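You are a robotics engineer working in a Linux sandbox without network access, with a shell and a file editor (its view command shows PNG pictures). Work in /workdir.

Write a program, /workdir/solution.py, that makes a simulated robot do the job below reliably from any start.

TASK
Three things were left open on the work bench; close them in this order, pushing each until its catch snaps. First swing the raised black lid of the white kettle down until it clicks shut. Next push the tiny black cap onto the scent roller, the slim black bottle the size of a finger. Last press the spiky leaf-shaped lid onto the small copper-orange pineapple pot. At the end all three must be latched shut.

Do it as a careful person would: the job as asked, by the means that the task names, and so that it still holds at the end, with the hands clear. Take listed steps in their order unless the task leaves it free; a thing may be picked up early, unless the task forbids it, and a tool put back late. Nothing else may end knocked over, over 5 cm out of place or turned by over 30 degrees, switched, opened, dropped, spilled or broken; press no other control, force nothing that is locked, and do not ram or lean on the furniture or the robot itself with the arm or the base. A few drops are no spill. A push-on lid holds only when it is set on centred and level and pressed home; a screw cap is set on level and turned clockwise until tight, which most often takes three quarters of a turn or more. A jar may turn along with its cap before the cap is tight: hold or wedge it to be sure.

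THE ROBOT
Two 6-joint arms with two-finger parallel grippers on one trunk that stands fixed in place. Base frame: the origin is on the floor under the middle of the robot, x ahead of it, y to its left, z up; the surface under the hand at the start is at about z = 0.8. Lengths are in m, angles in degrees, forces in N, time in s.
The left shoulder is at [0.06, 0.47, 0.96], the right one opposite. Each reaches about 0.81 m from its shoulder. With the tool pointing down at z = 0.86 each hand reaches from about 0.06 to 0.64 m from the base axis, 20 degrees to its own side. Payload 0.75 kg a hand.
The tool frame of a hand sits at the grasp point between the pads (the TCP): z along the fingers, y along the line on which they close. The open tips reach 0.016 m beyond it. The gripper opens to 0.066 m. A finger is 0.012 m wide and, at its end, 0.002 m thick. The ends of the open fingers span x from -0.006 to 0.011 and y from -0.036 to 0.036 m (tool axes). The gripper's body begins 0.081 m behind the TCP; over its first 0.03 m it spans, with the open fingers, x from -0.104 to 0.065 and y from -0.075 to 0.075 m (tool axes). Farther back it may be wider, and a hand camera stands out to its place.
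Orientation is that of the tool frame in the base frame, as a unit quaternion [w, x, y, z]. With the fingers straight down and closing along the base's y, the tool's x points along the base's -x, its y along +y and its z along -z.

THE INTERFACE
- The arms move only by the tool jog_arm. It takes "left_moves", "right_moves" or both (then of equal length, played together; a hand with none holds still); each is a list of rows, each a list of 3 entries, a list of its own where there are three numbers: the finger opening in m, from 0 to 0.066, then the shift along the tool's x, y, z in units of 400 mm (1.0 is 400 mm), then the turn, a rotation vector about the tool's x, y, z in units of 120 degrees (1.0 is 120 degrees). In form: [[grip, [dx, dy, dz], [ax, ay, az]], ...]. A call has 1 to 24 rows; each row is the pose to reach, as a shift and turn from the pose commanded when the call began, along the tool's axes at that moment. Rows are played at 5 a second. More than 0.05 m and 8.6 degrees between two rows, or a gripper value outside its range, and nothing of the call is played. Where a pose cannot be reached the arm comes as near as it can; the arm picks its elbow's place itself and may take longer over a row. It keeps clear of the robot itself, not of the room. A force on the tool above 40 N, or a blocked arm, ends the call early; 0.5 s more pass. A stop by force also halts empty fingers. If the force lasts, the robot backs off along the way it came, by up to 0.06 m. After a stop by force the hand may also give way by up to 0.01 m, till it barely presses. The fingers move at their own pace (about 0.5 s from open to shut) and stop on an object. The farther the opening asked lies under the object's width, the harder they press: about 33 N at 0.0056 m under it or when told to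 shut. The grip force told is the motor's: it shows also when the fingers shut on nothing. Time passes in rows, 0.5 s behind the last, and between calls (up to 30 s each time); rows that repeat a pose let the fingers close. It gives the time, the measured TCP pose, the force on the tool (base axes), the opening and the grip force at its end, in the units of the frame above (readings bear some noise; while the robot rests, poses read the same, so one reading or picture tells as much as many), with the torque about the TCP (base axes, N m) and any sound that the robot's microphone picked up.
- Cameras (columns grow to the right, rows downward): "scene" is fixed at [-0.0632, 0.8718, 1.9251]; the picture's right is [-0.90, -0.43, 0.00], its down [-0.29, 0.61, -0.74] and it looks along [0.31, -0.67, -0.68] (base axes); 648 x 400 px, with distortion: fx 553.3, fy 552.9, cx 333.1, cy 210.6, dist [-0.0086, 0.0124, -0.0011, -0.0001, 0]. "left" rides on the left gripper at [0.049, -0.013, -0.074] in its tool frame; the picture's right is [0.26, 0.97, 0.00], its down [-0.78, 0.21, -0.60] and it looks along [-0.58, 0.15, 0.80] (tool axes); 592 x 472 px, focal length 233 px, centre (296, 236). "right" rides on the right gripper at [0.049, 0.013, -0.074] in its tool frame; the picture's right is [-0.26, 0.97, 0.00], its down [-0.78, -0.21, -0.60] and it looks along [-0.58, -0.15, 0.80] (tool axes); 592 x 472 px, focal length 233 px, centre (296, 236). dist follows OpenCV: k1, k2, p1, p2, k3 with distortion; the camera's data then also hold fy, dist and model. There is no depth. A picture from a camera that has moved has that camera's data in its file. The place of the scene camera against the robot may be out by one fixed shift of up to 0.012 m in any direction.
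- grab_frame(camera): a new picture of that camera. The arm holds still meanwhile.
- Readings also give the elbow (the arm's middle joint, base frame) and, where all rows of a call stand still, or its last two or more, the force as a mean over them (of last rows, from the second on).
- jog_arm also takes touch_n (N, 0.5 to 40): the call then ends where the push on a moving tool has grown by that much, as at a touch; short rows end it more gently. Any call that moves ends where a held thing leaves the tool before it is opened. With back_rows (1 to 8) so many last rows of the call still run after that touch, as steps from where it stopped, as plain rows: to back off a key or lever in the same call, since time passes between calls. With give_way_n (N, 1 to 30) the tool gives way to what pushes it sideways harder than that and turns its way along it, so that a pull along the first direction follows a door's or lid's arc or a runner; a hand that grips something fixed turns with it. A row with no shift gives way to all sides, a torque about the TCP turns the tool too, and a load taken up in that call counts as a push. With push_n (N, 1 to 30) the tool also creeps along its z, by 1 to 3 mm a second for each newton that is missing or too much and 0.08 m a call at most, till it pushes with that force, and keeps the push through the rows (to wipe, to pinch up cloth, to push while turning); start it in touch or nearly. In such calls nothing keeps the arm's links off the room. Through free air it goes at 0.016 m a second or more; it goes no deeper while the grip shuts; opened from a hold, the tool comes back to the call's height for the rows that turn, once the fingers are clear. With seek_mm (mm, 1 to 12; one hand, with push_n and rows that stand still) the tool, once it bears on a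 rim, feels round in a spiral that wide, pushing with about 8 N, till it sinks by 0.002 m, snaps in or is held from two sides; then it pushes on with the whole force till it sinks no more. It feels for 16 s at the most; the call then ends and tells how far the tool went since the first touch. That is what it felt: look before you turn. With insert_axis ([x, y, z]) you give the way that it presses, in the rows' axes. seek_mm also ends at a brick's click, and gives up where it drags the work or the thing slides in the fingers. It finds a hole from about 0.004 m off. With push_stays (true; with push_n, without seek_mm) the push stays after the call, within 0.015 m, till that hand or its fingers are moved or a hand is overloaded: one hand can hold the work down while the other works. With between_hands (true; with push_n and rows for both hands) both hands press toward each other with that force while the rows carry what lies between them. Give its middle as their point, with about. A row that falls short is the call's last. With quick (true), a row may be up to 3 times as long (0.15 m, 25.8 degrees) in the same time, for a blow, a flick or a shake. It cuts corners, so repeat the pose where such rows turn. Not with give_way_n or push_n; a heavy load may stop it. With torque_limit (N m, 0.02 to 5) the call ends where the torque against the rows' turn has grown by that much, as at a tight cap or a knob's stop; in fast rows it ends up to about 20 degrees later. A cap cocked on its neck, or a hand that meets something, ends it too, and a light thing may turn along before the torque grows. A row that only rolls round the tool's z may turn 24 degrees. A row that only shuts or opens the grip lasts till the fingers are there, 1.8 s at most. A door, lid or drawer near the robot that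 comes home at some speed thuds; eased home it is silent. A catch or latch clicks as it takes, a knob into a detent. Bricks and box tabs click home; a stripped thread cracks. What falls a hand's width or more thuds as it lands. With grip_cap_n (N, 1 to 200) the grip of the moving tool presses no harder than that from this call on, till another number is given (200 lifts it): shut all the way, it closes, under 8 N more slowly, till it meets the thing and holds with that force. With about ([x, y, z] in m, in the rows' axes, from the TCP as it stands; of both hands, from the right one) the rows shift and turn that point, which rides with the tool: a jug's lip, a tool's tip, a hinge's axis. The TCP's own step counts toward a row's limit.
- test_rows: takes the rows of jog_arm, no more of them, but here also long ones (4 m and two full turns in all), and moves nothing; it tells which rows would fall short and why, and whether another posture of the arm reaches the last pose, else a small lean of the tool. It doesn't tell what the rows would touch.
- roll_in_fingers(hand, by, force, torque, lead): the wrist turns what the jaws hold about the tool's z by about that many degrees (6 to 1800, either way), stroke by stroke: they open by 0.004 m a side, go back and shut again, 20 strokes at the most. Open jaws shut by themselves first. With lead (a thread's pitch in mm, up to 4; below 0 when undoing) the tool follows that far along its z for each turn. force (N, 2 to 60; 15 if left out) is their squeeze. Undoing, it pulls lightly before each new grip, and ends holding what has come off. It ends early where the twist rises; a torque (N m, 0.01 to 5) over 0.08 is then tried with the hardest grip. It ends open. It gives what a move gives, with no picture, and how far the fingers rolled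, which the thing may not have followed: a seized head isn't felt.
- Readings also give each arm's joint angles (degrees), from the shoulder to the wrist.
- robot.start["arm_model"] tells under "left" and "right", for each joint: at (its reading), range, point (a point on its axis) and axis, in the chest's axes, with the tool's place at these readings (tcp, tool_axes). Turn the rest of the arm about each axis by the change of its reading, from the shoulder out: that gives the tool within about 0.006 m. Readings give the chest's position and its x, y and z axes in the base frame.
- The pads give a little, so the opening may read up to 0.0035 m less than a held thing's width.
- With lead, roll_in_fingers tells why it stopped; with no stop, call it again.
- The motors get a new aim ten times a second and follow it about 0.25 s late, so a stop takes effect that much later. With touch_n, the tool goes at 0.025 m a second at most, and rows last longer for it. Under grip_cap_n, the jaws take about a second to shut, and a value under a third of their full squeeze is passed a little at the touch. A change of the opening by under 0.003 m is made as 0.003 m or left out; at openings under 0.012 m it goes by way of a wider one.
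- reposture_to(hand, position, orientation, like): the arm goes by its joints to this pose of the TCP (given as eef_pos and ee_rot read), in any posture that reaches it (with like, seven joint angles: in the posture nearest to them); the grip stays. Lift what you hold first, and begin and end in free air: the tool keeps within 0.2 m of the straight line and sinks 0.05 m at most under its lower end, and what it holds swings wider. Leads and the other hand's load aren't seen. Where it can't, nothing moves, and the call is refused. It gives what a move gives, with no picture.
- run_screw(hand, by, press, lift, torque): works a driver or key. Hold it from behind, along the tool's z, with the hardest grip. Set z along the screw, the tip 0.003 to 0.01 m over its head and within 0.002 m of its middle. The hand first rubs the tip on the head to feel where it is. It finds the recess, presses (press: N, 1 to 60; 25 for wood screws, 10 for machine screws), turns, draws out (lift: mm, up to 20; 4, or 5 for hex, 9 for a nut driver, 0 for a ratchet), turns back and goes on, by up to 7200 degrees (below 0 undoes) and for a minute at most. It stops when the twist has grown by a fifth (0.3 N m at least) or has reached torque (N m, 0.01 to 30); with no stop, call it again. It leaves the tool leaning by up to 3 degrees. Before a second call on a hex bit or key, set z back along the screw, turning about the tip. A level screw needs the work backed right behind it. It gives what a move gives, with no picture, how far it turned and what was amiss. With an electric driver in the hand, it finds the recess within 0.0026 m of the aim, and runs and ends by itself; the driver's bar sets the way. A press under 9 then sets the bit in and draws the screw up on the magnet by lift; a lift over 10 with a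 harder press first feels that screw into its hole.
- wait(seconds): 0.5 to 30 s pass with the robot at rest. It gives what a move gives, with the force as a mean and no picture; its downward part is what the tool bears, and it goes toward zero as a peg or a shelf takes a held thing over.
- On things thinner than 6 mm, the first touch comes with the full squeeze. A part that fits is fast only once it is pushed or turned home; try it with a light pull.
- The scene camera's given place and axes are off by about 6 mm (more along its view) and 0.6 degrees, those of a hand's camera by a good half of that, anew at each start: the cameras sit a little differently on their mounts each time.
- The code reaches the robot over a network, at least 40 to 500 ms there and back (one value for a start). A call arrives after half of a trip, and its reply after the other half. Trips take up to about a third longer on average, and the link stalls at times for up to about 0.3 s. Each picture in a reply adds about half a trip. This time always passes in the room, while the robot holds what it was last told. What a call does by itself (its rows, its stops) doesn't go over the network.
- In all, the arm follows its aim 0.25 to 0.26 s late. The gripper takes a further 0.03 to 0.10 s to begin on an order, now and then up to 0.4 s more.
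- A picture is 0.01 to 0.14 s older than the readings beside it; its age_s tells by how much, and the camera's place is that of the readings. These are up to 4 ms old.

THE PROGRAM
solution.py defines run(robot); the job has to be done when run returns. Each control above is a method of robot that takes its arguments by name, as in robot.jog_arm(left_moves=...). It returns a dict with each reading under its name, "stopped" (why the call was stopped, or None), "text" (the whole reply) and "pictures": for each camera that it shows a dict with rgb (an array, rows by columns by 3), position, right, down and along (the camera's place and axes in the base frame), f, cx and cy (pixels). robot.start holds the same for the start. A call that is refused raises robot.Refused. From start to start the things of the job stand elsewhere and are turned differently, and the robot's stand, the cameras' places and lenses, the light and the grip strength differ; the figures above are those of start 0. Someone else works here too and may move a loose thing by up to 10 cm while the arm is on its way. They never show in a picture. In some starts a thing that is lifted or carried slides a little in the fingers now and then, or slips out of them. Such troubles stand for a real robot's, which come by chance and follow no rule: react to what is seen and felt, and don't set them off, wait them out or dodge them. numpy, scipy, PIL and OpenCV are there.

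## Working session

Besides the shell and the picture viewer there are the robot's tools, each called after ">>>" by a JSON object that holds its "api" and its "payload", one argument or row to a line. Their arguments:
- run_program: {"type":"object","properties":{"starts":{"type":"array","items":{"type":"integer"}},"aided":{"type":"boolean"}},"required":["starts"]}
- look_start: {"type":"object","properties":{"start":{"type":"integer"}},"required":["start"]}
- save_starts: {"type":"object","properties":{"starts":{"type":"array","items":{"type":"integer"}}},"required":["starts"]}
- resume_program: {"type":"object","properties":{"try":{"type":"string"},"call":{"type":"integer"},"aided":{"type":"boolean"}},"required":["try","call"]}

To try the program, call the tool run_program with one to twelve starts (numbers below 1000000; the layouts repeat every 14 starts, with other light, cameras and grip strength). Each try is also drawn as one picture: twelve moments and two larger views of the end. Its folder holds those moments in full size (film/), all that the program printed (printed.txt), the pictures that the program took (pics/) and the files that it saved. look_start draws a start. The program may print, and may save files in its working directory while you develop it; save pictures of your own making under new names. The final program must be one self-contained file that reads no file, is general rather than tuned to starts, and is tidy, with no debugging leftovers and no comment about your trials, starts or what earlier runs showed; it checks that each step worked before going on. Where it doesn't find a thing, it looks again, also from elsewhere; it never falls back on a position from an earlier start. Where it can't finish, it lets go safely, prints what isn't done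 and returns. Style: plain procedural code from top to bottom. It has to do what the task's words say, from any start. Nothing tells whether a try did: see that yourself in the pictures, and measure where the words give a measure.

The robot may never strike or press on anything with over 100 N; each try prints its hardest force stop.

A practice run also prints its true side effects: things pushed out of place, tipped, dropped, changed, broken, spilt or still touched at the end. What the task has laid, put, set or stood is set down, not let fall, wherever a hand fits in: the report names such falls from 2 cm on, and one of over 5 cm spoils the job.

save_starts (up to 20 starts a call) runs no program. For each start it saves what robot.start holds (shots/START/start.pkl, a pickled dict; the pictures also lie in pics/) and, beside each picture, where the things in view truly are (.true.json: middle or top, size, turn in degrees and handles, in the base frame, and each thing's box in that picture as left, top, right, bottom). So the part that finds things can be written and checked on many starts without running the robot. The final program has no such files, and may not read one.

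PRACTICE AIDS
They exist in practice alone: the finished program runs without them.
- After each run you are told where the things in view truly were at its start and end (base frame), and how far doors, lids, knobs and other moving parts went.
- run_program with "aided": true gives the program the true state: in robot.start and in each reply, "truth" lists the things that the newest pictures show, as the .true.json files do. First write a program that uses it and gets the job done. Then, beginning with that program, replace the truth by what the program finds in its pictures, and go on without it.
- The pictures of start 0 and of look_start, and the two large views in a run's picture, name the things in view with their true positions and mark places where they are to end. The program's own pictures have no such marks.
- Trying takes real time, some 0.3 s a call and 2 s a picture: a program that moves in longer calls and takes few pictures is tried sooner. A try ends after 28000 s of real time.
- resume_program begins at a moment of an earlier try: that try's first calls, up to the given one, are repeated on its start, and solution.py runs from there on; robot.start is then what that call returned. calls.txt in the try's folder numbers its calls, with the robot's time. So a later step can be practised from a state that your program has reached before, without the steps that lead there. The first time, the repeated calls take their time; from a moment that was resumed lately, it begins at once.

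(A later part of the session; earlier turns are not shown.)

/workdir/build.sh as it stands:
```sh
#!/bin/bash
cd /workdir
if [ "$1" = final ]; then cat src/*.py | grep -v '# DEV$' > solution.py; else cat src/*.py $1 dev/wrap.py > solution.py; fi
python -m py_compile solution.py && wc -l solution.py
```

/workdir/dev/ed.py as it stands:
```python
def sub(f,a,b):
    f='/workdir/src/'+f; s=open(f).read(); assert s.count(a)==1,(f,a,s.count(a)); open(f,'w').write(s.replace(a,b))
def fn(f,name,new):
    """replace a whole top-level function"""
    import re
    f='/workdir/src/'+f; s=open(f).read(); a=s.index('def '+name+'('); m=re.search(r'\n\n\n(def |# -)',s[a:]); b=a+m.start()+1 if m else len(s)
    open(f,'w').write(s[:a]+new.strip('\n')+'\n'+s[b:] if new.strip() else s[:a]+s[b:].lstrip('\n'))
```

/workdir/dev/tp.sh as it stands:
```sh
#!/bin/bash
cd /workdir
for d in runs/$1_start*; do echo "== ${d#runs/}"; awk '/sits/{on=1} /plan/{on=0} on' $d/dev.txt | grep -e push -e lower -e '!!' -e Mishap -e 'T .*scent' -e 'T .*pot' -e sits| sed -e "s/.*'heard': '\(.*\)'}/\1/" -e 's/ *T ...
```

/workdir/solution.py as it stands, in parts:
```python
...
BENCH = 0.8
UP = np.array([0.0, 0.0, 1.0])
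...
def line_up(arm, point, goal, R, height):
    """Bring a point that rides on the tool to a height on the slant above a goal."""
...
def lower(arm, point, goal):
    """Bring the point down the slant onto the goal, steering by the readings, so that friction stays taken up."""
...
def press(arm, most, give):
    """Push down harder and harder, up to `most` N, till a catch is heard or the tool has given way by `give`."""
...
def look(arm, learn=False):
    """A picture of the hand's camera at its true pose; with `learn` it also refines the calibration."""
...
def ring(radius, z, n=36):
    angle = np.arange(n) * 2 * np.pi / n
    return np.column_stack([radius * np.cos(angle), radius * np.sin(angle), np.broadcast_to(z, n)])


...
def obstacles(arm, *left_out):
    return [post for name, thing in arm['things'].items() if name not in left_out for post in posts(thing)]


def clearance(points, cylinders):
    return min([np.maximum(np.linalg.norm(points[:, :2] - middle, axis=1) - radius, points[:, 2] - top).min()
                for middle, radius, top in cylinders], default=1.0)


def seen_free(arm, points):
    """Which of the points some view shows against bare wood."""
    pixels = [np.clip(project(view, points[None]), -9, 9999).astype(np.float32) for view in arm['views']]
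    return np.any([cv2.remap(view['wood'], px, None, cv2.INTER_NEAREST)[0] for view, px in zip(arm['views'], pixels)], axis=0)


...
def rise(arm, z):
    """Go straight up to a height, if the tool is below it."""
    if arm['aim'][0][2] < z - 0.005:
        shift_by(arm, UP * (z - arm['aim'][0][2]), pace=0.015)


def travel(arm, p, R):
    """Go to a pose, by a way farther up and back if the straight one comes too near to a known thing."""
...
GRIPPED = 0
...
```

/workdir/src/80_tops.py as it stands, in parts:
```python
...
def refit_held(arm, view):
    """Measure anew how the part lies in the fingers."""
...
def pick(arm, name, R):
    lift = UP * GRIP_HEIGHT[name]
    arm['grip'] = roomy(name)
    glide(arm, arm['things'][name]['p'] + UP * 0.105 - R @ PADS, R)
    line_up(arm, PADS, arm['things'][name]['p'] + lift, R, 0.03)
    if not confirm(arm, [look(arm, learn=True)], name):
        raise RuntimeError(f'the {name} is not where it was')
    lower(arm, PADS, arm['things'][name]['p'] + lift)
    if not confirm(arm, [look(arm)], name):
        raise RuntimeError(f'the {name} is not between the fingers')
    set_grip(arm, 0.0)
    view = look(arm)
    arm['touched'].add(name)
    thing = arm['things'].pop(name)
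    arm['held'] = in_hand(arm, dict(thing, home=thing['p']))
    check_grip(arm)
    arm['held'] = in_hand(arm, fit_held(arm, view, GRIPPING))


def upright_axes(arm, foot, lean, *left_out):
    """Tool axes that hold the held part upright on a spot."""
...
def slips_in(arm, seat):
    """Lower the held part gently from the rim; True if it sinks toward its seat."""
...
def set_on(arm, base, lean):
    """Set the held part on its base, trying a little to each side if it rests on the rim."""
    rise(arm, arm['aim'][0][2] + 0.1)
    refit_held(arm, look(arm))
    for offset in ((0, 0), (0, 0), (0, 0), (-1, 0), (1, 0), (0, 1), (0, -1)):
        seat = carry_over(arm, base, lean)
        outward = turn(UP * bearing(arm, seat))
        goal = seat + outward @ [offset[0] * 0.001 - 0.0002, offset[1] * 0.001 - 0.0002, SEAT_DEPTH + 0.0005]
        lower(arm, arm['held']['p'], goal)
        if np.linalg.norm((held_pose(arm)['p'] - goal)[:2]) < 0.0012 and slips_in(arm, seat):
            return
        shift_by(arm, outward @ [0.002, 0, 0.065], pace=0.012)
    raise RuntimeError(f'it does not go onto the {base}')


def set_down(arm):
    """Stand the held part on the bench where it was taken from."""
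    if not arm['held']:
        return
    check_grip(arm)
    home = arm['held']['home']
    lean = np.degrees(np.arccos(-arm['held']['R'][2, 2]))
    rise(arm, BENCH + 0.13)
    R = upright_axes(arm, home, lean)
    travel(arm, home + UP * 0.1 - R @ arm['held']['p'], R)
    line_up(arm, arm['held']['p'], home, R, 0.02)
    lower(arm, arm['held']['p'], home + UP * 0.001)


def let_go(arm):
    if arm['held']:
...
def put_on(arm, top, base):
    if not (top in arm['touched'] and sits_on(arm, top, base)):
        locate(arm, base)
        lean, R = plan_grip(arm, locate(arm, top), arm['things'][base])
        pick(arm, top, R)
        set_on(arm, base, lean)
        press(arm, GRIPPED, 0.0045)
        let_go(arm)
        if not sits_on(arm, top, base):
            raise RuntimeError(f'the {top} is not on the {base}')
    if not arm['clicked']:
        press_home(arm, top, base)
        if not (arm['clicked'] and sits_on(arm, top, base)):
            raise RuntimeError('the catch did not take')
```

>>> {"api": "run_program", "payload": {
  "starts": [104,105,106,111,14,19,9,107],
  "aided": true
}}

```text
start 104: the program ran to its end; ended at 79 s after 69 calls; force stops 0; side effects: none; picture: runs/020_start104/film.png
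truly, at the start (base frame, m): kettle lid middle [0.397, 0.129, 1.056], turned to 81.9 degrees (shut 0.0, open 82.0); scent roller middle [0.404, -0.094, 0.824], turned -80.0 degrees; pineapple pot middle [0.54, -0.266, 0.833], turned -36.0 degrees; roller cap middle [0.4, -0.17, 0.81], turned 0.0 degrees; pineapple lid middle [0.47, -0.39, 0.823], turned 0.0 degrees; kettle switch middle [0.395, 0.227, 0.822], turned to -0.0 degrees (shut 0.0, open 14.0)
truly, at the end (base frame, m): kettle lid middle [0.397, 0.129, 1.056], turned to 81.9 degrees (shut 0.0, open 82.0); scent roller middle [0.404, -0.094, 0.824], turned -79.0 degrees; pineapple pot middle [0.54, -0.266, 0.833], turned -36.0 degrees; roller cap middle [0.404, -0.094, 0.853], turned 6.0 degrees; kettle middle [0.419, 0.13, 0.898], turned -180.0 degrees; pineapple lid middle [0.47, -0.39, 0.823], turned 0.0 degrees; kettle switch middle [0.395, 0.227, 0.822], turned to -0.0 degrees (shut 0.0, open 14.0)
truly, parts that move: kettle lid turns from 0 (shut) to 82 (open) degrees: 81.9 at the start, 81.9 to 81.9 on the way, 81.9 at the end; kettle switch turns from 0 (shut) to 14 (open) degrees: -0 at the start, -0 to -0 on the way, -0 at the end; add key slides from 0 (shut) to 2 (open) mm: -0 at the start, -0 to -0 on the way, -0 at the end; start key slides from 0 (shut) to 2 (open) mm: -0 at the start, -0 to -0 on the way, -0 at the end; clear key slides from 0 (shut) to 2 (open) mm: -0 at the start, -0 to -0 on the way, -0 at the end; mat spray trigger turns from 0 (shut) to 20 (open) degrees: -0 at the start, -0 to -0 on the way, -0 at the end
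True

start 105: the program ran to its end; ended at 77 s after 67 calls; force stops 0; side effects: none; picture: runs/020_start105/film.png
truly, at the start (base frame, m): kettle lid middle [0.397, 0.079, 1.056], turned to 81.9 degrees (shut 0.0, open 82.0); scent roller middle [0.447, -0.278, 0.824], turned -179.0 degrees; pineapple pot middle [0.513, -0.29, 0.833], turned -40.0 degrees; roller cap middle [0.4, -0.22, 0.81], turned 0.0 degrees; pineapple lid middle [0.47, -0.44, 0.823], turned 0.0 degrees
truly, at the end (base frame, m): kettle lid middle [0.397, 0.079, 1.056], turned to 81.9 degrees (shut 0.0, open 82.0); scent roller middle [0.447, -0.278, 0.824], turned -179.0 degrees; pineapple pot middle [0.513, -0.29, 0.833], turned -40.0 degrees; roller cap middle [0.447, -0.278, 0.853], turned -6.0 degrees; pineapple lid middle [0.47, -0.44, 0.823], turned 0.0 degrees; kettle middle [0.419, 0.08, 0.898], turned -180.0 degrees; sponge middle [0.625, -0.575, 0.816]; mat spray middle [0.74, -0.565, 0.912], turned 8.0 degrees
truly, parts that move: kettle lid turns from 0 (shut) to 82 (open) degrees: 81.9 at the start, 81.9 to 81.9 on the way, 81.9 at the end; kettle switch turns from 0 (shut) to 14 (open) degrees: -0 at the start, -0 to -0 on the way, -0 at the end; add key slides from 0 (shut) to 2 (open) mm: -0 at the start, -0 to -0 on the way, -0 at the end; start key slides from 0 (shut) to 2 (open) mm: -0 at the start, -0 to -0 on the way, -0 at the end; clear key slides from 0 (shut) to 2 (open) mm: -0 at the start, -0 to -0 on the way, -0 at the end
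True

start 106: the program ran to its end; ended at 76 s after 69 calls; force stops 0; side effects: none; picture: runs/020_start106/film.png
truly, at the start (base frame, m): kettle lid middle [0.397, 0.079, 1.056], turned to 81.9 degrees (shut 0.0, open 82.0); scent roller middle [0.482, -0.183, 0.824], turned -174.0 degrees; pineapple pot middle [0.506, -0.337, 0.833], turned 94.0 degrees; roller cap middle [0.4, -0.22, 0.81], turned 0.0 degrees; pineapple lid middle [0.47, -0.44, 0.823], turned 0.0 degrees
truly, at the end (base frame, m): kettle lid middle [0.397, 0.079, 1.056], turned to 81.9 degrees (shut 0.0, open 82.0); scent roller middle [0.482, -0.183, 0.824], turned -174.0 degrees; pineapple pot middle [0.506, -0.337, 0.833], turned 94.0 degrees; roller cap middle [0.482, -0.183, 0.853], turned 0.0 degrees; kettle middle [0.419, 0.08, 0.898], turned -180.0 degrees; pineapple lid middle [0.47, -0.44, 0.823], turned 0.0 degrees; middle bench drawer middle [0.45, -0.2, 0.668], slid to 0.0 (shut 0.0, open 0.36); add key middle [0.531, -0.555, 0.859], slid to -0.0 (shut 0.0, open 0.002); kettle switch middle [0.395, 0.177, 0.822], turned to -0.0 degrees (shut 0.0, open 14.0); yoga block middle [0.85, -0.1, 0.838], turned 0.0 degrees; hold timer middle [0.525, -0.595, 0.829], turned -90.0 degrees; sponge middle [0.625, -0.575, 0.816]
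truly, parts that move: kettle lid turns from 0 (shut) to 82 (open) degrees: 81.9 at the start, 81.9 to 81.9 on the way, 81.9 at the end; add key slides from 0 (shut) to 2 (open) mm: -0 at the start, -0 to -0 on the way, -0 at the end; middle bench drawer slides from 0 (shut) to 360 (open) mm: 0 at the start, 0 to 0 on the way, 0 at the end; start key slides from 0 (shut) to 2 (open) mm: -0 at the start, -0 to -0 on the way, -0 at the end; kettle switch turns from 0 (shut) to 14 (open) degrees: -0 at the start, -0 to -0 on the way, -0 at the end; mat spray trigger turns from 0 (shut) to 20 (open) degrees: -0 at the start, -0 to -0 on the way, -0 at the end; clear key slides from 0 (shut) to 2 (open) mm: -0 at the start, -0 to -0 on the way, -0 at the end
True

start 111: the program ran to its end; ended at 79 s after 68 calls; force stops 0; side effects: none; picture: runs/020_start111/film.png
truly, at the start (base frame, m): kettle lid middle [0.397, 0.129, 1.056], turned to 81.9 degrees (shut 0.0, open 82.0); scent roller middle [0.372, -0.107, 0.824], turned 99.0 degrees; pineapple pot middle [0.604, -0.221, 0.833], turned 109.0 degrees; roller cap middle [0.4, -0.17, 0.81], turned 0.0 degrees; kettle switch middle [0.395, 0.227, 0.822], turned to -0.0 degrees (shut 0.0, open 14.0); pineapple lid middle [0.47, -0.39, 0.823], turned 0.0 degrees
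truly, at the end (base frame, m): kettle lid middle [0.397, 0.129, 1.056], turned to 81.9 degrees (shut 0.0, open 82.0); scent roller middle [0.372, -0.107, 0.824], turned 99.0 degrees; pineapple pot middle [0.604, -0.221, 0.833], turned 109.0 degrees; roller cap middle [0.372, -0.107, 0.853], turned 10.0 degrees; kettle middle [0.419, 0.13, 0.898], turned -180.0 degrees; pineapple lid middle [0.47, -0.39, 0.823], turned 0.0 degrees; kettle switch middle [0.395, 0.227, 0.822], turned to -0.0 degrees (shut 0.0, open 14.0); add key middle [0.531, -0.505, 0.859], slid to -0.0 (shut 0.0, open 0.002)
truly, parts that move: kettle lid turns from 0 (shut) to 82 (open) degrees: 81.9 at the start, 81.9 to 81.9 on the way, 81.9 at the end; kettle switch turns from 0 (shut) to 14 (open) degrees: -0 at the start, -0 to -0 on the way, -0 at the end; add key slides from 0 (shut) to 2 (open) mm: -0 at the start, -0 to -0 on the way, -0 at the end; start key slides from 0 (shut) to 2 (open) mm: -0 at the start, -0 to -0 on the way, -0 at the end; mat spray trigger turns from 0 (shut) to 20 (open) degrees: -0 at the start, -0 to -0 on the way, -0 at the end; clear key slides from 0 (shut) to 2 (open) mm: -0 at the start, -0 to -0 on the way, -0 at the end
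True

start 14: the program ran to its end; ended at 85 s after 67 calls; force stops 0; side effects: none; picture: runs/020_start14/film.png
truly, at the start (base frame, m): kettle lid middle [0.397, 0.129, 1.056], turned to 81.9 degrees (shut 0.0, open 82.0); scent roller middle [0.463, -0.134, 0.824], turned -42.0 degrees; pineapple pot middle [0.556, -0.197, 0.833], turned 177.0 degrees; roller cap middle [0.4, -0.17, 0.81], turned 0.0 degrees; pineapple lid middle [0.47, -0.39, 0.823], turned 0.0 degrees; kettle switch middle [0.395, 0.227, 0.822], turned to -0.0 degrees (shut 0.0, open 14.0)
truly, at the end (base frame, m): kettle lid middle [0.397, 0.129, 1.056], turned to 81.9 degrees (shut 0.0, open 82.0); scent roller middle [0.461, -0.134, 0.824], turned -43.0 degrees; pineapple pot middle [0.556, -0.197, 0.833], turned 177.0 degrees; roller cap middle [0.461, -0.134, 0.853], turned -1.0 degrees; kettle middle [0.419, 0.13, 0.898], turned -180.0 degrees; pineapple lid middle [0.47, -0.39, 0.823], turned 0.0 degrees; middle bench drawer middle [0.45, -0.15, 0.668], slid to 0.0 (shut 0.0, open 0.36); add key middle [0.531, -0.505, 0.859], slid to -0.0 (shut 0.0, open 0.002); kettle switch middle [0.395, 0.227, 0.822], turned to -0.0 degrees (shut 0.0, open 14.0); yoga block middle [0.85, -0.05, 0.838], turned 0.0 degrees; start key middle [0.531, -0.545, 0.859], slid to -0.0 (shut 0.0, open 0.002); hold timer middle [0.525, -0.545, 0.829], turned -90.0 degrees; sponge middle [0.625, -0.525, 0.816]
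truly, parts that move: kettle lid turns from 0 (shut) to 82 (open) degrees: 81.9 at the start, 81.9 to 81.9 on the way, 81.9 at the end; kettle switch turns from 0 (shut) to 14 (open) degrees: -0 at the start, -0 to -0 on the way, -0 at the end; add key slides from 0 (shut) to 2 (open) mm: -0 at the start, -0 to -0 on the way, -0 at the end; start key slides from 0 (shut) to 2 (open) mm: -0 at the start, -0 to -0 on the way, -0 at the end; middle bench drawer slides from 0 (shut) to 360 (open) mm: 0 at the start, 0 to 0 on the way, 0 at the end; mat spray trigger turns from 0 (shut) to 20 (open) degrees: -0 at the start, -0 to -0 on the way, -0 at the end; clear key slides from 0 (shut) to 2 (open) mm: -0 at the start, -0 to -0 on the way, -0 at the end
True

start 19: the program ran to its end; ended at 94 s after 68 calls; force stops 0; side effects: none; picture: runs/020_start19/film.png
truly, at the start (base frame, m): kettle lid middle [0.397, 0.129, 1.056], turned to 81.9 degrees (shut 0.0, open 82.0); scent roller middle [0.346, -0.065, 0.824], turned -116.0 degrees; pineapple pot middle [0.544, -0.363, 0.833], turned 29.0 degrees; roller cap middle [0.4, -0.17, 0.81], turned 0.0 degrees; kettle switch middle [0.395, 0.227, 0.822], turned to -0.0 degrees (shut 0.0, open 14.0); pineapple lid middle [0.47, -0.39, 0.823], turned 0.0 degrees
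truly, at the end (base frame, m): kettle lid middle [0.397, 0.129, 1.056], turned to 81.9 degrees (shut 0.0, open 82.0); scent roller middle [0.346, -0.065, 0.824], turned -116.0 degrees; pineapple pot middle [0.544, -0.363, 0.833], turned 29.0 degrees; roller cap middle [0.346, -0.065, 0.853], turned 12.0 degrees; kettle middle [0.419, 0.13, 0.898], turned -180.0 degrees; middle bench drawer middle [0.45, -0.15, 0.668], slid to 0.0 (shut 0.0, open 0.36); kettle switch middle [0.395, 0.227, 0.822], turned to -0.0 degrees (shut 0.0, open 14.0); pineapple lid middle [0.47, -0.39, 0.823], turned 0.0 degrees
truly, parts that move: kettle lid turns from 0 (shut) to 82 (open) degrees: 81.9 at the start, 81.9 to 81.9 on the way, 81.9 at the end; kettle switch turns from 0 (shut) to 14 (open) degrees: -0 at the start, -0 to -0 on the way, -0 at the end; add key slides from 0 (shut) to 2 (open) mm: -0 at the start, -0 to -0 on the way, -0 at the end; middle bench drawer slides from 0 (shut) to 360 (open) mm: 0 at the start, 0 to 0 on the way, 0 at the end; start key slides from 0 (shut) to 2 (open) mm: -0 at the start, -0 to -0 on the way, -0 at the end; mat spray trigger turns from 0 (shut) to 20 (open) degrees: -0 at the start, -0 to -0 on the way, -0 at the end; clear key slides from 0 (shut) to 2 (open) mm: -0 at the start, -0 to -0 on the way, -0 at the end
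True

start 9: the program ran to its end; ended at 84 s after 67 calls; force stops 0; side effects: none; picture: runs/020_start9/film.png
truly, at the start (base frame, m): kettle lid middle [0.397, 0.129, 1.056], turned to 81.9 degrees (shut 0.0, open 82.0); scent roller middle [0.48, 0.018, 0.824], turned 26.0 degrees; pineapple pot middle [0.547, -0.218, 0.833], turned 26.0 degrees; roller cap middle [0.4, -0.17, 0.81], turned 0.0 degrees; pineapple lid middle [0.47, -0.39, 0.823], turned 0.0 degrees; kettle switch middle [0.395, 0.227, 0.822], turned to -0.0 degrees (shut 0.0, open 14.0)
truly, at the end (base frame, m): kettle lid middle [0.397, 0.129, 1.056], turned to 81.9 degrees (shut 0.0, open 82.0); scent roller middle [0.48, 0.018, 0.824], turned 26.0 degrees; pineapple pot middle [0.547, -0.218, 0.833], turned 26.0 degrees; roller cap middle [0.48, 0.018, 0.853], turned 8.0 degrees; kettle middle [0.419, 0.13, 0.898], turned -180.0 degrees; kettle switch middle [0.395, 0.227, 0.822], turned to -0.0 degrees (shut 0.0, open 14.0); pineapple lid middle [0.47, -0.39, 0.823], turned 0.0 degrees; yoga block middle [0.85, -0.05, 0.838], turned 0.0 degrees
truly, parts that move: kettle lid turns from 0 (shut) to 82 (open) degrees: 81.9 at the start, 81.9 to 81.9 on the way, 81.9 at the end; kettle switch turns from 0 (shut) to 14 (open) degrees: -0 at the start, -0 to -0 on the way, -0 at the end; add key slides from 0 (shut) to 2 (open) mm: -0 at the start, -0 to -0 on the way, -0 at the end; start key slides from 0 (shut) to 2 (open) mm: -0 at the start, -0 to -0 on the way, -0 at the end; mat spray trigger turns from 0 (shut) to 20 (open) degrees: -0 at the start, -0 to -0 on the way, -0 at the end; clear key slides from 0 (shut) to 2 (open) mm: -0 at the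 start, -0 to -0 on the way, -0 at the end
True

start 107: the program ran to its end; ended at 102 s after 69 calls; force stops 0; side effects: none; picture: runs/020_start107/film.png
truly, at the start (base frame, m): kettle lid middle [0.397, 0.129, 1.056], turned to 81.9 degrees (shut 0.0, open 82.0); scent roller middle [0.48, 0.018, 0.824], turned 26.0 degrees; pineapple pot middle [0.547, -0.218, 0.833], turned 26.0 degrees; roller cap middle [0.4, -0.17, 0.81], turned 0.0 degrees; kettle middle [0.419, 0.13, 0.898], turned -180.0 degrees; kettle switch middle [0.395, 0.227, 0.822], turned to -0.0 degrees (shut 0.0, open 14.0)
truly, at the end (base frame, m): kettle lid middle [0.397, 0.129, 1.056], turned to 81.9 degrees (shut 0.0, open 82.0); scent roller middle [0.479, 0.017, 0.824], turned 26.0 degrees; pineapple pot middle [0.547, -0.218, 0.833], turned 26.0 degrees; roller cap middle [0.479, 0.017, 0.853], turned -3.0 degrees; kettle middle [0.419, 0.13, 0.898], turned -180.0 degrees; kettle switch middle [0.395, 0.227, 0.822], turned to -0.0 degrees (shut 0.0, open 14.0); pineapple lid middle [0.47, -0.39, 0.823], turned 0.0 degrees; yoga block middle [0.85, -0.05, 0.838], turned 0.0 degrees
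truly, parts that move: kettle lid turns from 0 (shut) to 82 (open) degrees: 81.9 at the start, 81.9 to 81.9 on the way, 81.9 at the end; kettle switch turns from 0 (shut) to 14 (open) degrees: -0 at the start, -0 to -0 on the way, -0 at the end; add key slides from 0 (shut) to 2 (open) mm: -0 at the start, -0 to -0 on the way, -0 at the end; start key slides from 0 (shut) to 2 (open) mm: -0 at the start, -0 to -0 on the way, -0 at the end; clear key slides from 0 (shut) to 2 (open) mm: -0 at the start, -0 to -0 on the way, -0 at the end
True
```

```bash
cd /workdir; dev/tp.sh 020
```

```text
== 020_start104
 s[0.76] 
 L[-0.2 0.5 -0.1] 3.0 [-0.2 -0.1 -0.6] 7.5 4.5 [-0.1 -0. -0.6] 11.0 6.0 [-0. 0.1 -0.7] 13.1 7.5 [-0.1 0.2 -0.7] 12.0 snap 9.0 [-0.2 0. -1.7] 11.7 s[0.76] 
== 020_start105
 s[0.73] 
 L[-0. -0.1 0.1] 3.0 [ 1.2 -0.1 -0.1] 7.4 4.5 [ 1.2 -0. -0.1] 12.2 snap 6.0 [ 1. -0.2 -1. ] 11.2 t1 t0 s[0.74] 
== 020_start106
 s[0.75] 
 L[ 0.1 0.3 -0.2] 3.0 [-0.5 -0.1 -0.3] 6.9 4.5 [-0.9 -0.1 -0.3] 8.4 6.0 [-1.1 -0.2 -0.5] 12.1 7.5 [-1.1 -0.3 -0.7] 14.2 snap 9.0 [-1.1 -0.2 -1.4] 13.6 s[0.74] 
== 020_start107
 s[0.79] 
 L[-0.9 -0.1 -0.6] t1 3.0 [-0. 0.2 0.3] 3.2 t0 4.5 [ 0.5 0.2 -0.2] 8.7 6.0 [-0. 0.2 -0.1] 9.4 7.5 [ 0.4 -0. -0.8] 11.7 9.0 [ 0.1 -0. -0.9] 13.8 t1 snap 10.5 [-0.5 0.2 -1.6] 15.0 t0 s[0.82] 
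== 020_start111
 s[0.74] 
 L[-0.2 -0.1 -0.1] 3.0 [-0. -0.7 0.2] 7.8 4.5 [ 0. -0.7 0.2] 8.9 6.0 [-0. -0.7 0.3] 7.5 7.5 [ 0.2 -0.5 0.2] 13.5 snap 9.0 [-0.2 -0.6 -0.7] 15.2 s[0.73] 
== 020_start14
 s[0.75] 
 L[-0.3 -0.6 0.5] 3.0 [-0.3 -0.1 -2.1] 2.9 4.5 [-0.5 -0. -2.1] 3.6 6.0 [-0.5 0.1 -2.1] 10.3 7.5 [-0.4 0.2 -2.3] 13.8 9.0 [-0.5 0.2 -2.3] 15.7 snap 10.5 [-0.7 -0.2 -3.4] 13.3 s[0.73] 
== 020_start19
 s[0.73] 
 L[-0.6 -0.3 0.1] t1 3.0 [-1.7 -0.2 -0.5] 2.0 t0 4.5 [-1. -0.2 -0.9] 10.5 6.0 [-0.8 -0.1 -0.8] 9.4 7.5 [-1.1 0.1 -0.8] 12.5 snap 9.0 [-1. -0.1 -1.4] 15.9 s[0.74] 
== 020_start9
 s[0.79] 
 L[-0.4 0.5 -0.7] 3.0 [0.1 0.5 0.4] 3.8 4.5 [0.1 0.4 0. ] 7.8 snap 6.0 [-0.8 0.6 -0.7] 9.1 s[0.8] 
```

```bash
cd /workdir/dev; export OMP_NUM_THREADS=1; for n in cap roller lid pot; do echo -n "$n: "; cat ../runs/0{15,16,17,19,20}_start*/dev.txt | grep "^  $n \[" | sed -e 's/.*\] \[//' -e 's/[] ].*//' | sort -n | head -14 | tr '\n' ' '; echo; done
cat > t1.py <<'E'
from ed import *
sub('80_tops.py','press(arm, GRIPPED, 0.0045)','press(arm, 9, 0.0045)')
fn('80_tops.py','set_down','''
def set_down(arm):
    """Stand the held part on the bench near where it was taken from, unless it rests on its base already."""
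    if not arm['held'] or arm['held']['seated']:
        return
    rise(arm, BENCH + 0.13)
    refit_held(arm, look(arm))
    around = arm['held']['home'] + ring(0.05, 0.0, 12)
    place = max([arm['held']['home'], *around[seen_free(arm, around)]],
                key=lambda p: min(clearance(p[None], obstacles(arm)), 0.03))
    R = upright_axes(arm, place, np.degrees(np.arccos(-arm['held']['R'][2, 2])))
    travel(arm, place + UP * 0.1 - R @ arm['held']['p'], R)
    line_up(arm, arm['held']['p'], place, R, 0.02)
    lower(arm, arm['held']['p'], place + UP * 0.001)
''')
sub('80_tops.py',"dict(thing, home=thing['p'])","dict(thing, home=thing['p'], seated=False)")
sub('80_tops.py',"""and slips_in(arm, seat):
            return""","""and slips_in(arm, seat):
            arm['held']['seated'] = True
            return""")
E
python t1.py; cd ..; ./build.sh; cp solution.py /tmp/sol21.py
```

```text
cap: 0.36 0.46 0.48 0.5 0.51 0.52 0.52 0.52 0.58 0.63 0.66 0.67 0.7 0.7 
roller: 0.69 0.71 0.72 0.72 0.72 0.72 0.72 0.72 0.73 0.73 0.73 0.73 0.73 0.73 
lid: 0.8 0.8 0.8 0.8 0.82 0.83 0.83 0.83 0.84 0.84 0.84 0.84 0.84 0.84 
pot: 0. 0. 0. 0. 0. 0. 0. 0. 0.16 0.58 0.62 0.65 0.7 0.75 
1252 solution.py
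```

>>> {"api": "run_program", "payload": {
  "starts": [200,201,202,203,204,205,206,207,208,209,210,211]
}}

```text
start 200: the program ran to its end; ended at 231 s after 141 calls; force stops 0; side effects: none; picture: runs/021_start200/film.png
truly, at the start (base frame, m): kettle lid middle [0.397, 0.129, 1.056], turned to 81.9 degrees (shut 0.0, open 82.0); scent roller middle [0.378, -0.141, 0.824], turned 139.0 degrees; pineapple pot middle [0.548, -0.314, 0.833], turned 55.0 degrees; roller cap middle [0.4, -0.17, 0.81], turned 0.0 degrees; pineapple lid middle [0.47, -0.39, 0.823], turned 0.0 degrees; kettle switch middle [0.395, 0.227, 0.822], turned to -0.0 degrees (shut 0.0, open 14.0)
truly, at the end (base frame, m): kettle lid middle [0.447, 0.129, 0.999], turned to -0.0 degrees (shut 0.0, open 82.0); scent roller middle [0.378, -0.141, 0.824], turned 139.0 degrees; pineapple pot middle [0.548, -0.314, 0.833], turned 55.0 degrees; roller cap middle [0.378, -0.141, 0.853], turned -62.0 degrees; pineapple lid middle [0.548, -0.314, 0.883], turned 6.0 degrees; kettle switch middle [0.395, 0.227, 0.822], turned to 0.0 degrees (shut 0.0, open 14.0); add key middle [0.531, -0.505, 0.859], slid to -0.0 (shut 0.0, open 0.002); kettle middle [0.419, 0.13, 0.898], turned -180.0 degrees; start key middle [0.531, -0.545, 0.859], slid to -0.0 (shut 0.0, open 0.002)
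truly, parts that move: kettle lid turns from 0 (shut) to 82 (open) degrees: 81.9 at the start, -0 to 81.9 on the way, -0 at the end; kettle switch turns from 0 (shut) to 14 (open) degrees: -0 at the start, -0 to -0 on the way, 0 at the end; start key slides from 0 (shut) to 2 (open) mm: -0 at the start, -0 to -0 on the way, -0 at the end; add key slides from 0 (shut) to 2 (open) mm: -0 at the start, -0 to -0 on the way, -0 at the end; clear key slides from 0 (shut) to 2 (open) mm: -0 at the start, -0 to -0 on the way, -0 at the end; mat spray trigger turns from 0 (shut) to 20 (open) degrees: -0 at the start, -0 to -0 on the way, -0 at the end
All three are latched shut.

start 201: the program ran to its end; ended at 230 s after 141 calls; force stops 0; side effects: none; picture: runs/021_start201/film.png
truly, at the start (base frame, m): kettle lid middle [0.397, 0.129, 1.056], turned to 81.9 degrees (shut 0.0, open 82.0); scent roller middle [0.346, -0.065, 0.824], turned -116.0 degrees; pineapple pot middle [0.544, -0.363, 0.833], turned 29.0 degrees; roller cap middle [0.4, -0.17, 0.81], turned 0.0 degrees; kettle switch middle [0.395, 0.227, 0.822], turned to -0.0 degrees (shut 0.0, open 14.0); pineapple lid middle [0.47, -0.39, 0.823], turned 0.0 degrees
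truly, at the end (base frame, m): kettle lid middle [0.447, 0.129, 0.999], turned to -0.0 degrees (shut 0.0, open 82.0); scent roller middle [0.346, -0.065, 0.824], turned -116.0 degrees; pineapple pot middle [0.544, -0.362, 0.833], turned 29.0 degrees; roller cap middle [0.346, -0.065, 0.853], turned 13.0 degrees; pineapple lid middle [0.544, -0.362, 0.883], turned 1.0 degrees; kettle switch middle [0.395, 0.227, 0.822], turned to 0.0 degrees (shut 0.0, open 14.0); add key middle [0.531, -0.505, 0.859], slid to -0.0 (shut 0.0, open 0.002); start key middle [0.531, -0.545, 0.859], slid to -0.0 (shut 0.0, open 0.002); kettle middle [0.419, 0.13, 0.898], turned -180.0 degrees; hold timer middle [0.525, -0.545, 0.829], turned -90.0 degrees
truly, parts that move: kettle lid turns from 0 (shut) to 82 (open) degrees: 81.9 at the start, -0 to 81.9 on the way, -0 at the end; kettle switch turns from 0 (shut) to 14 (open) degrees: -0 at the start, -0 to -0 on the way, 0 at the end; add key slides from 0 (shut) to 2 (open) mm: -0 at the start, -0 to -0 on the way, -0 at the end; middle bench drawer slides from 0 (shut) to 360 (open) mm: 0 at the start, 0 to 0 on the way, 0 at the end; start key slides from 0 (shut) to 2 (open) mm: -0 at the start, -0 to -0 on the way, -0 at the end; mat spray trigger turns from 0 (shut) to 20 (open) degrees: -0 at the start, -0 to -0 on the way, -0 at the end; clear key slides from 0 (shut) to 2 (open) mm: -0 at the start, -0 to -0 on the way, -0 at the end
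All three are latched shut.

start 202: the program ran to its end; ended at 206 s after 158 calls; force stops 0; side effects: none; picture: runs/021_start202/film.png
truly, at the start (base frame, m): kettle lid middle [0.397, 0.129, 1.056], turned to 81.9 degrees (shut 0.0, open 82.0); scent roller middle [0.404, -0.094, 0.824], turned -80.0 degrees; pineapple pot middle [0.54, -0.266, 0.833], turned -36.0 degrees; roller cap middle [0.4, -0.17, 0.81], turned 0.0 degrees; kettle switch middle [0.395, 0.227, 0.822], turned to -0.0 degrees (shut 0.0, open 14.0); pineapple lid middle [0.47, -0.39, 0.823], turned 0.0 degrees
truly, at the end (base frame, m): kettle lid middle [0.447, 0.129, 0.999], turned to -0.0 degrees (shut 0.0, open 82.0); scent roller middle [0.403, -0.095, 0.824], turned -80.0 degrees; pineapple pot middle [0.54, -0.266, 0.833], turned -36.0 degrees; roller cap middle [0.403, -0.095, 0.853], turned 9.0 degrees; pineapple lid middle [0.54, -0.266, 0.883], turned 12.0 degrees; kettle switch middle [0.395, 0.227, 0.822], turned to 0.0 degrees (shut 0.0, open 14.0); add key middle [0.531, -0.505, 0.859], slid to -0.0 (shut 0.0, open 0.002); kettle middle [0.419, 0.13, 0.898], turned -180.0 degrees; start key middle [0.531, -0.545, 0.859], slid to -0.0 (shut 0.0, open 0.002)
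truly, parts that move: kettle lid turns from 0 (shut) to 82 (open) degrees: 81.9 at the start, -0 to 81.9 on the way, -0 at the end; kettle switch turns from 0 (shut) to 14 (open) degrees: -0 at the start, -0 to -0 on the way, 0 at the end; add key slides from 0 (shut) to 2 (open) mm: -0 at the start, -0 to -0 on the way, -0 at the end; start key slides from 0 (shut) to 2 (open) mm: -0 at the start, -0 to -0 on the way, -0 at the end; clear key slides from 0 (shut) to 2 (open) mm: -0 at the start, -0 to -0 on the way, -0 at the end; mat spray trigger turns from 0 (shut) to 20 (open) degrees: -0 at the start, -0 to -0 on the way, -0 at the end
All three are latched shut.

start 203: the program ran to its end; ended at 194 s after 157 calls; force stops 0; side effects: none; picture: runs/021_start203/film.png
truly, at the start (base frame, m): kettle lid middle [0.397, 0.079, 1.056], turned to 81.9 degrees (shut 0.0, open 82.0); scent roller middle [0.447, -0.278, 0.824], turned -179.0 degrees; pineapple pot middle [0.513, -0.29, 0.833], turned -40.0 degrees; roller cap middle [0.4, -0.22, 0.81], turned 0.0 degrees; pineapple lid middle [0.47, -0.44, 0.823], turned 0.0 degrees
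truly, at the end (base frame, m): kettle lid middle [0.447, 0.079, 0.999], turned to -0.0 degrees (shut 0.0, open 82.0); scent roller middle [0.446, -0.279, 0.824], turned -179.0 degrees; pineapple pot middle [0.511, -0.29, 0.833], turned -40.0 degrees; roller cap middle [0.446, -0.279, 0.853], turned -10.0 degrees; pineapple lid middle [0.511, -0.29, 0.883], turned 17.0 degrees; kettle middle [0.419, 0.08, 0.898], turned -180.0 degrees; kettle switch middle [0.394, 0.177, 0.822], turned to 0.0 degrees (shut 0.0, open 14.0); add key middle [0.531, -0.555, 0.859], slid to -0.0 (shut 0.0, open 0.002)
truly, parts that move: kettle lid turns from 0 (shut) to 82 (open) degrees: 81.9 at the start, -0 to 81.9 on the way, -0 at the end; kettle switch turns from 0 (shut) to 14 (open) degrees: -0 at the start, -0 to -0 on the way, 0 at the end; middle bench drawer slides from 0 (shut) to 360 (open) mm: 0 at the start, 0 to 0 on the way, 0 at the end; add key slides from 0 (shut) to 2 (open) mm: -0 at the start, -0 to -0 on the way, -0 at the end; start key slides from 0 (shut) to 2 (open) mm: -0 at the start, -0 to -0 on the way, -0 at the end; mat spray trigger turns from 0 (shut) to 20 (open) degrees: -0 at the start, -0 to -0 on the way, -0 at the end; clear key slides from 0 (shut) to 2 (open) mm: -0 at the start, -0 to -0 on the way, -0 at the end
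All three are latched shut.

start 204: the program ran to its end; ended at 196 s after 167 calls; force stops 0; side effects: none; picture: runs/021_start204/film.png
truly, at the start (base frame, m): kettle lid middle [0.397, 0.079, 1.056], turned to 81.9 degrees (shut 0.0, open 82.0); scent roller middle [0.482, -0.183, 0.824], turned -174.0 degrees; pineapple pot middle [0.506, -0.337, 0.833], turned 94.0 degrees; roller cap middle [0.4, -0.22, 0.81], turned 0.0 degrees; pineapple lid middle [0.47, -0.44, 0.823], turned 0.0 degrees
truly, at the end (base frame, m): kettle lid middle [0.447, 0.079, 0.999], turned to -0.0 degrees (shut 0.0, open 82.0); scent roller middle [0.481, -0.183, 0.824], turned -174.0 degrees; pineapple pot middle [0.506, -0.336, 0.833], turned 95.0 degrees; pineapple lid middle [0.506, -0.336, 0.883], turned 13.0 degrees; roller cap middle [0.481, -0.183, 0.853], turned -3.0 degrees; kettle middle [0.419, 0.08, 0.898], turned 180.0 degrees; kettle switch middle [0.395, 0.177, 0.822], turned to 0.0 degrees (shut 0.0, open 14.0)
truly, parts that move: kettle lid turns from 0 (shut) to 82 (open) degrees: 81.9 at the start, -0 to 81.9 on the way, -0 at the end; kettle switch turns from 0 (shut) to 14 (open) degrees: -0 at the start, -0 to -0 on the way, 0 at the end; add key slides from 0 (shut) to 2 (open) mm: -0 at the start, -0 to -0 on the way, -0 at the end; start key slides from 0 (shut) to 2 (open) mm: -0 at the start, -0 to -0 on the way, -0 at the end; mat spray trigger turns from 0 (shut) to 20 (open) degrees: -0 at the start, -0 to -0 on the way, -0 at the end; clear key slides from 0 (shut) to 2 (open) mm: -0 at the start, -0 to -0 on the way, -0 at the end
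All three are latched shut.

start 205: the program ran to its end; ended at 256 s after 163 calls; force stops 0; side effects: none; picture: runs/021_start205/film.png
truly, at the start (base frame, m): kettle lid middle [0.397, 0.129, 1.056], turned to 81.9 degrees (shut 0.0, open 82.0); scent roller middle [0.48, 0.018, 0.824], turned 26.0 degrees; pineapple pot middle [0.547, -0.218, 0.833], turned 26.0 degrees; roller cap middle [0.4, -0.17, 0.81], turned 0.0 degrees; pineapple lid middle [0.47, -0.39, 0.823], turned 0.0 degrees; kettle switch middle [0.395, 0.227, 0.822], turned to -0.0 degrees (shut 0.0, open 14.0)
truly, at the end (base frame, m): kettle lid middle [0.447, 0.129, 0.999], turned to -0.0 degrees (shut 0.0, open 82.0); scent roller middle [0.478, 0.017, 0.824], turned 27.0 degrees; pineapple pot middle [0.546, -0.218, 0.833], turned 26.0 degrees; pineapple lid middle [0.546, -0.218, 0.883], turned 16.0 degrees; roller cap middle [0.478, 0.017, 0.853], turned 25.0 degrees; kettle switch middle [0.395, 0.227, 0.822], turned to 0.0 degrees (shut 0.0, open 14.0); add key middle [0.531, -0.505, 0.859], slid to -0.0 (shut 0.0, open 0.002); kettle middle [0.419, 0.13, 0.898], turned -180.0 degrees
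truly, parts that move: kettle lid turns from 0 (shut) to 82 (open) degrees: 81.9 at the start, -0 to 81.9 on the way, -0 at the end; kettle switch turns from 0 (shut) to 14 (open) degrees: -0 at the start, -0 to -0 on the way, 0 at the end; add key slides from 0 (shut) to 2 (open) mm: -0 at the start, -0 to -0 on the way, -0 at the end; start key slides from 0 (shut) to 2 (open) mm: -0 at the start, -0 to -0 on the way, -0 at the end; clear key slides from 0 (shut) to 2 (open) mm: -0 at the start, -0 to -0 on the way, -0 at the end; mat spray trigger turns from 0 (shut) to 20 (open) degrees: -0 at the start, -0 to -0 on the way, -0 at the end
All three are latched shut.

start 206: the program ran to its end; ended at 225 s after 159 calls; force stops 0; side effects: none; picture: runs/021_start206/film.png
truly, at the start (base frame, m): kettle lid middle [0.397, 0.129, 1.056], turned to 81.9 degrees (shut 0.0, open 82.0); scent roller middle [0.415, -0.143, 0.824], turned -92.0 degrees; pineapple pot middle [0.596, -0.206, 0.833], turned 1.0 degrees; roller cap middle [0.4, -0.17, 0.81], turned 0.0 degrees; pineapple lid middle [0.47, -0.39, 0.823], turned 0.0 degrees; kettle switch middle [0.395, 0.227, 0.822], turned to -0.0 degrees (shut 0.0, open 14.0)
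truly, at the end (base frame, m): kettle lid middle [0.447, 0.129, 0.999], turned to -0.0 degrees (shut 0.0, open 82.0); scent roller middle [0.414, -0.143, 0.824], turned -92.0 degrees; pineapple pot middle [0.595, -0.206, 0.833], turned 1.0 degrees; roller cap middle [0.414, -0.143, 0.853], turned -9.0 degrees; pineapple lid middle [0.595, -0.206, 0.883], turned 15.0 degrees; kettle switch middle [0.394, 0.227, 0.822], turned to 0.0 degrees (shut 0.0, open 14.0); add key middle [0.531, -0.505, 0.859], slid to -0.0 (shut 0.0, open 0.002); kettle middle [0.419, 0.13, 0.898], turned -180.0 degrees; start key middle [0.531, -0.545, 0.859], slid to -0.0 (shut 0.0, open 0.002)
truly, parts that move: kettle lid turns from 0 (shut) to 82 (open) degrees: 81.9 at the start, -0 to 81.9 on the way, -0 at the end; kettle switch turns from 0 (shut) to 14 (open) degrees: -0 at the start, -0 to -0 on the way, 0 at the end; add key slides from 0 (shut) to 2 (open) mm: -0 at the start, -0 to -0 on the way, -0 at the end; start key slides from 0 (shut) to 2 (open) mm: -0 at the start, -0 to -0 on the way, -0 at the end; middle bench drawer slides from 0 (shut) to 360 (open) mm: 0 at the start, 0 to 0 on the way, 0 at the end; mat spray trigger turns from 0 (shut) to 20 (open) degrees: -0 at the start, -0 to -0 on the way, -0 at the end; clear key slides from 0 (shut) to 2 (open) mm: -0 at the start, -0 to -0 on the way, -0 at the end
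All three are latched shut.

start 207: the program ran to its end; ended at 200 s after 160 calls; force stops 0; side effects: none; picture: runs/021_start207/film.png
truly, at the start (base frame, m): kettle lid middle [0.397, 0.129, 1.056], turned to 81.9 degrees (shut 0.0, open 82.0); scent roller middle [0.342, -0.105, 0.824], turned -5.0 degrees; pineapple pot middle [0.479, -0.234, 0.833], turned 75.0 degrees; roller cap middle [0.4, -0.17, 0.81], turned 0.0 degrees; kettle switch middle [0.395, 0.227, 0.822], turned to -0.0 degrees (shut 0.0, open 14.0); pineapple lid middle [0.47, -0.39, 0.823], turned 0.0 degrees
truly, at the end (base frame, m): kettle lid middle [0.447, 0.129, 0.999], turned to -0.0 degrees (shut 0.0, open 82.0); scent roller middle [0.341, -0.105, 0.824], turned -4.0 degrees; pineapple pot middle [0.478, -0.234, 0.833], turned 76.0 degrees; pineapple lid middle [0.478, -0.234, 0.883], turned 18.0 degrees; roller cap middle [0.341, -0.105, 0.853], turned 9.0 degrees; kettle switch middle [0.395, 0.227, 0.822], turned to 0.0 degrees (shut 0.0, open 14.0); add key middle [0.531, -0.505, 0.859], slid to -0.0 (shut 0.0, open 0.002); kettle middle [0.419, 0.13, 0.898], turned -180.0 degrees; start key middle [0.531, -0.545, 0.859], slid to -0.0 (shut 0.0, open 0.002)
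truly, parts that move: kettle lid turns from 0 (shut) to 82 (open) degrees: 81.9 at the start, -0 to 81.9 on the way, -0 at the end; kettle switch turns from 0 (shut) to 14 (open) degrees: -0 at the start, -0 to -0 on the way, 0 at the end; add key slides from 0 (shut) to 2 (open) mm: -0 at the start, -0 to -0 on the way, -0 at the end; start key slides from 0 (shut) to 2 (open) mm: -0 at the start, -0 to -0 on the way, -0 at the end; mat spray trigger turns from 0 (shut) to 20 (open) degrees: -0 at the start, -0 to -0 on the way, -0 at the end; clear key slides from 0 (shut) to 2 (open) mm: -0 at the start, -0 to -0 on the way, -0 at the end
All three are latched shut.

start 208: the program ran to its end; ended at 213 s after 159 calls; force stops 0; side effects: none; picture: runs/021_start208/film.png
truly, at the start (base frame, m): kettle lid middle [0.397, 0.129, 1.056], turned to 81.9 degrees (shut 0.0, open 82.0); scent roller middle [0.367, -0.145, 0.824], turned -144.0 degrees; pineapple pot middle [0.616, -0.361, 0.833], turned -178.0 degrees; roller cap middle [0.4, -0.17, 0.81], turned 0.0 degrees; kettle switch middle [0.395, 0.227, 0.822], turned to -0.0 degrees (shut 0.0, open 14.0)
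truly, at the end (base frame, m): kettle lid middle [0.447, 0.129, 0.999], turned to -0.0 degrees (shut 0.0, open 82.0); scent roller middle [0.366, -0.146, 0.824], turned -144.0 degrees; pineapple pot middle [0.548, -0.309, 0.833], turned -174.0 degrees; roller cap middle [0.366, -0.146, 0.853], turned -64.0 degrees; pineapple lid middle [0.548, -0.309, 0.883], turned 6.0 degrees; kettle switch middle [0.395, 0.227, 0.822], turned to 0.0 degrees (shut 0.0, open 14.0); add key middle [0.531, -0.505, 0.859], slid to -0.0 (shut 0.0, open 0.002); kettle middle [0.419, 0.13, 0.898], turned -180.0 degrees; start key middle [0.531, -0.545, 0.859], slid to -0.0 (shut 0.0, open 0.002)
truly, parts that move: kettle lid turns from 0 (shut) to 82 (open) degrees: 81.9 at the start, -0 to 81.9 on the way, -0 at the end; kettle switch turns from 0 (shut) to 14 (open) degrees: -0 at the start, -0 to -0 on the way, 0 at the end; add key slides from 0 (shut) to 2 (open) mm: -0 at the start, -0 to -0 on the way, -0 at the end; start key slides from 0 (shut) to 2 (open) mm: -0 at the start, -0 to -0 on the way, -0 at the end; clear key slides from 0 (shut) to 2 (open) mm: -0 at the start, -0 to -0 on the way, -0 at the end; mat spray trigger turns from 0 (shut) to 20 (open) degrees: -0 at the start, -0 to -0 on the way, -0 at the end
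All three are latched shut.

start 209: the program ran to its end; ended at 207 s after 139 calls; force stops 0; side effects: none; picture: runs/021_start209/film.png
truly, at the start (base frame, m): kettle lid middle [0.397, 0.129, 1.056], turned to 81.9 degrees (shut 0.0, open 82.0); scent roller middle [0.372, -0.107, 0.824], turned 99.0 degrees; pineapple pot middle [0.604, -0.221, 0.833], turned 109.0 degrees; roller cap middle [0.4, -0.17, 0.81], turned 0.0 degrees; kettle switch middle [0.395, 0.227, 0.822], turned to -0.0 degrees (shut 0.0, open 14.0); pineapple lid middle [0.47, -0.39, 0.823], turned 0.0 degrees
truly, at the end (base frame, m): kettle lid middle [0.447, 0.129, 0.999], turned to -0.0 degrees (shut 0.0, open 82.0); scent roller middle [0.371, -0.107, 0.824], turned 99.0 degrees; pineapple pot middle [0.603, -0.221, 0.833], turned 109.0 degrees; roller cap middle [0.371, -0.107, 0.853], turned 8.0 degrees; pineapple lid middle [0.603, -0.221, 0.883], turned 13.0 degrees; kettle switch middle [0.395, 0.227, 0.822], turned to 0.0 degrees (shut 0.0, open 14.0); add key middle [0.531, -0.505, 0.859], slid to -0.0 (shut 0.0, open 0.002); start key middle [0.531, -0.545, 0.859], slid to -0.0 (shut 0.0, open 0.002); kettle middle [0.419, 0.13, 0.898], turned -180.0 degrees; hold timer middle [0.525, -0.545, 0.829], turned -90.0 degrees
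truly, parts that move: kettle lid turns from 0 (shut) to 82 (open) degrees: 81.9 at the start, -0 to 81.9 on the way, -0 at the end; kettle switch turns from 0 (shut) to 14 (open) degrees: -0 at the start, -0 to -0 on the way, 0 at the end; add key slides from 0 (shut) to 2 (open) mm: -0 at the start, -0 to -0 on the way, -0 at the end; start key slides from 0 (shut) to 2 (open) mm: -0 at the start, -0 to -0 on the way, -0 at the end; middle bench drawer slides from 0 (shut) to 360 (open) mm: 0 at the start, 0 to 0 on the way, 0 at the end; mat spray trigger turns from 0 (shut) to 20 (open) degrees: -0 at the start, -0 to -0 on the way, -0 at the end; clear key slides from 0 (shut) to 2 (open) mm: -0 at the start, -0 to -0 on the way, -0 at the end
All three are latched shut.

start 210: the program ran to its end; ended at 190 s after 137 calls; force stops 0; side effects: none; picture: runs/021_start210/film.png
truly, at the start (base frame, m): kettle lid middle [0.397, 0.129, 1.056], turned to 81.9 degrees (shut 0.0, open 82.0); scent roller middle [0.463, -0.134, 0.824], turned -42.0 degrees; pineapple pot middle [0.556, -0.197, 0.833], turned 177.0 degrees; roller cap middle [0.4, -0.17, 0.81], turned 0.0 degrees; pineapple lid middle [0.47, -0.39, 0.823], turned 0.0 degrees; kettle switch middle [0.395, 0.227, 0.822], turned to -0.0 degrees (shut 0.0, open 14.0)
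truly, at the end (base frame, m): kettle lid middle [0.447, 0.129, 0.999], turned to -0.0 degrees (shut 0.0, open 82.0); scent roller middle [0.462, -0.134, 0.824], turned -43.0 degrees; pineapple pot middle [0.555, -0.197, 0.833], turned 177.0 degrees; roller cap middle [0.462, -0.134, 0.853], turned -2.0 degrees; pineapple lid middle [0.555, -0.197, 0.883], turned 17.0 degrees; kettle switch middle [0.395, 0.227, 0.822], turned to 0.0 degrees (shut 0.0, open 14.0); add key middle [0.531, -0.505, 0.859], slid to -0.0 (shut 0.0, open 0.002); kettle middle [0.419, 0.13, 0.898], turned 180.0 degrees; start key middle [0.531, -0.545, 0.859], slid to -0.0 (shut 0.0, open 0.002)
truly, parts that move: kettle lid turns from 0 (shut) to 82 (open) degrees: 81.9 at the start, -0 to 81.9 on the way, -0 at the end; kettle switch turns from 0 (shut) to 14 (open) degrees: -0 at the start, -0 to -0 on the way, 0 at the end; add key slides from 0 (shut) to 2 (open) mm: -0 at the start, -0 to -0 on the way, -0 at the end; start key slides from 0 (shut) to 2 (open) mm: -0 at the start, -0 to -0 on the way, -0 at the end; mat spray trigger turns from 0 (shut) to 20 (open) degrees: -0 at the start, -0 to -0 on the way, -0 at the end; clear key slides from 0 (shut) to 2 (open) mm: -0 at the start, -0 to -0 on the way, -0 at the end
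All three are latched shut.

start 211: the program ran to its end; ended at 182 s after 138 calls; force stops 0; side effects: none; picture: runs/021_start211/film.png
truly, at the start (base frame, m): kettle lid middle [0.397, 0.129, 1.056], turned to 81.9 degrees (shut 0.0, open 82.0); scent roller middle [0.431, -0.202, 0.824], turned 56.0 degrees; pineapple pot middle [0.595, -0.339, 0.833], turned -110.0 degrees; roller cap middle [0.4, -0.17, 0.81], turned 0.0 degrees; kettle switch middle [0.395, 0.227, 0.822], turned to -0.0 degrees (shut 0.0, open 14.0); pineapple lid middle [0.47, -0.39, 0.823], turned 0.0 degrees
truly, at the end (base frame, m): kettle lid middle [0.447, 0.129, 0.999], turned to -0.0 degrees (shut 0.0, open 82.0); scent roller middle [0.431, -0.202, 0.824], turned 56.0 degrees; pineapple pot middle [0.594, -0.339, 0.833], turned -110.0 degrees; roller cap middle [0.431, -0.202, 0.853], turned 44.0 degrees; pineapple lid middle [0.594, -0.339, 0.883], turned 2.0 degrees; kettle switch middle [0.395, 0.227, 0.822], turned to 0.0 degrees (shut 0.0, open 14.0); add key middle [0.531, -0.505, 0.859], slid to -0.0 (shut 0.0, open 0.002); kettle middle [0.419, 0.13, 0.898], turned -180.0 degrees; start key middle [0.531, -0.545, 0.859], slid to -0.0 (shut 0.0, open 0.002)
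truly, parts that move: kettle lid turns from 0 (shut) to 82 (open) degrees: 81.9 at the start, 0 to 81.9 on the way, -0 at the end; kettle switch turns from 0 (shut) to 14 (open) degrees: -0 at the start, -0 to -0 on the way, 0 at the end; add key slides from 0 (shut) to 2 (open) mm: -0 at the start, -0 to -0 on the way, -0 at the end; start key slides from 0 (shut) to 2 (open) mm: -0 at the start, -0 to -0 on the way, -0 at the end; mat spray trigger turns from 0 (shut) to 20 (open) degrees: -0 at the start, -0 to -0 on the way, -0 at the end; clear key slides from 0 (shut) to 2 (open) mm: -0 at the start, -0 to -0 on the way, -0 at the end
All three are latched shut.
```

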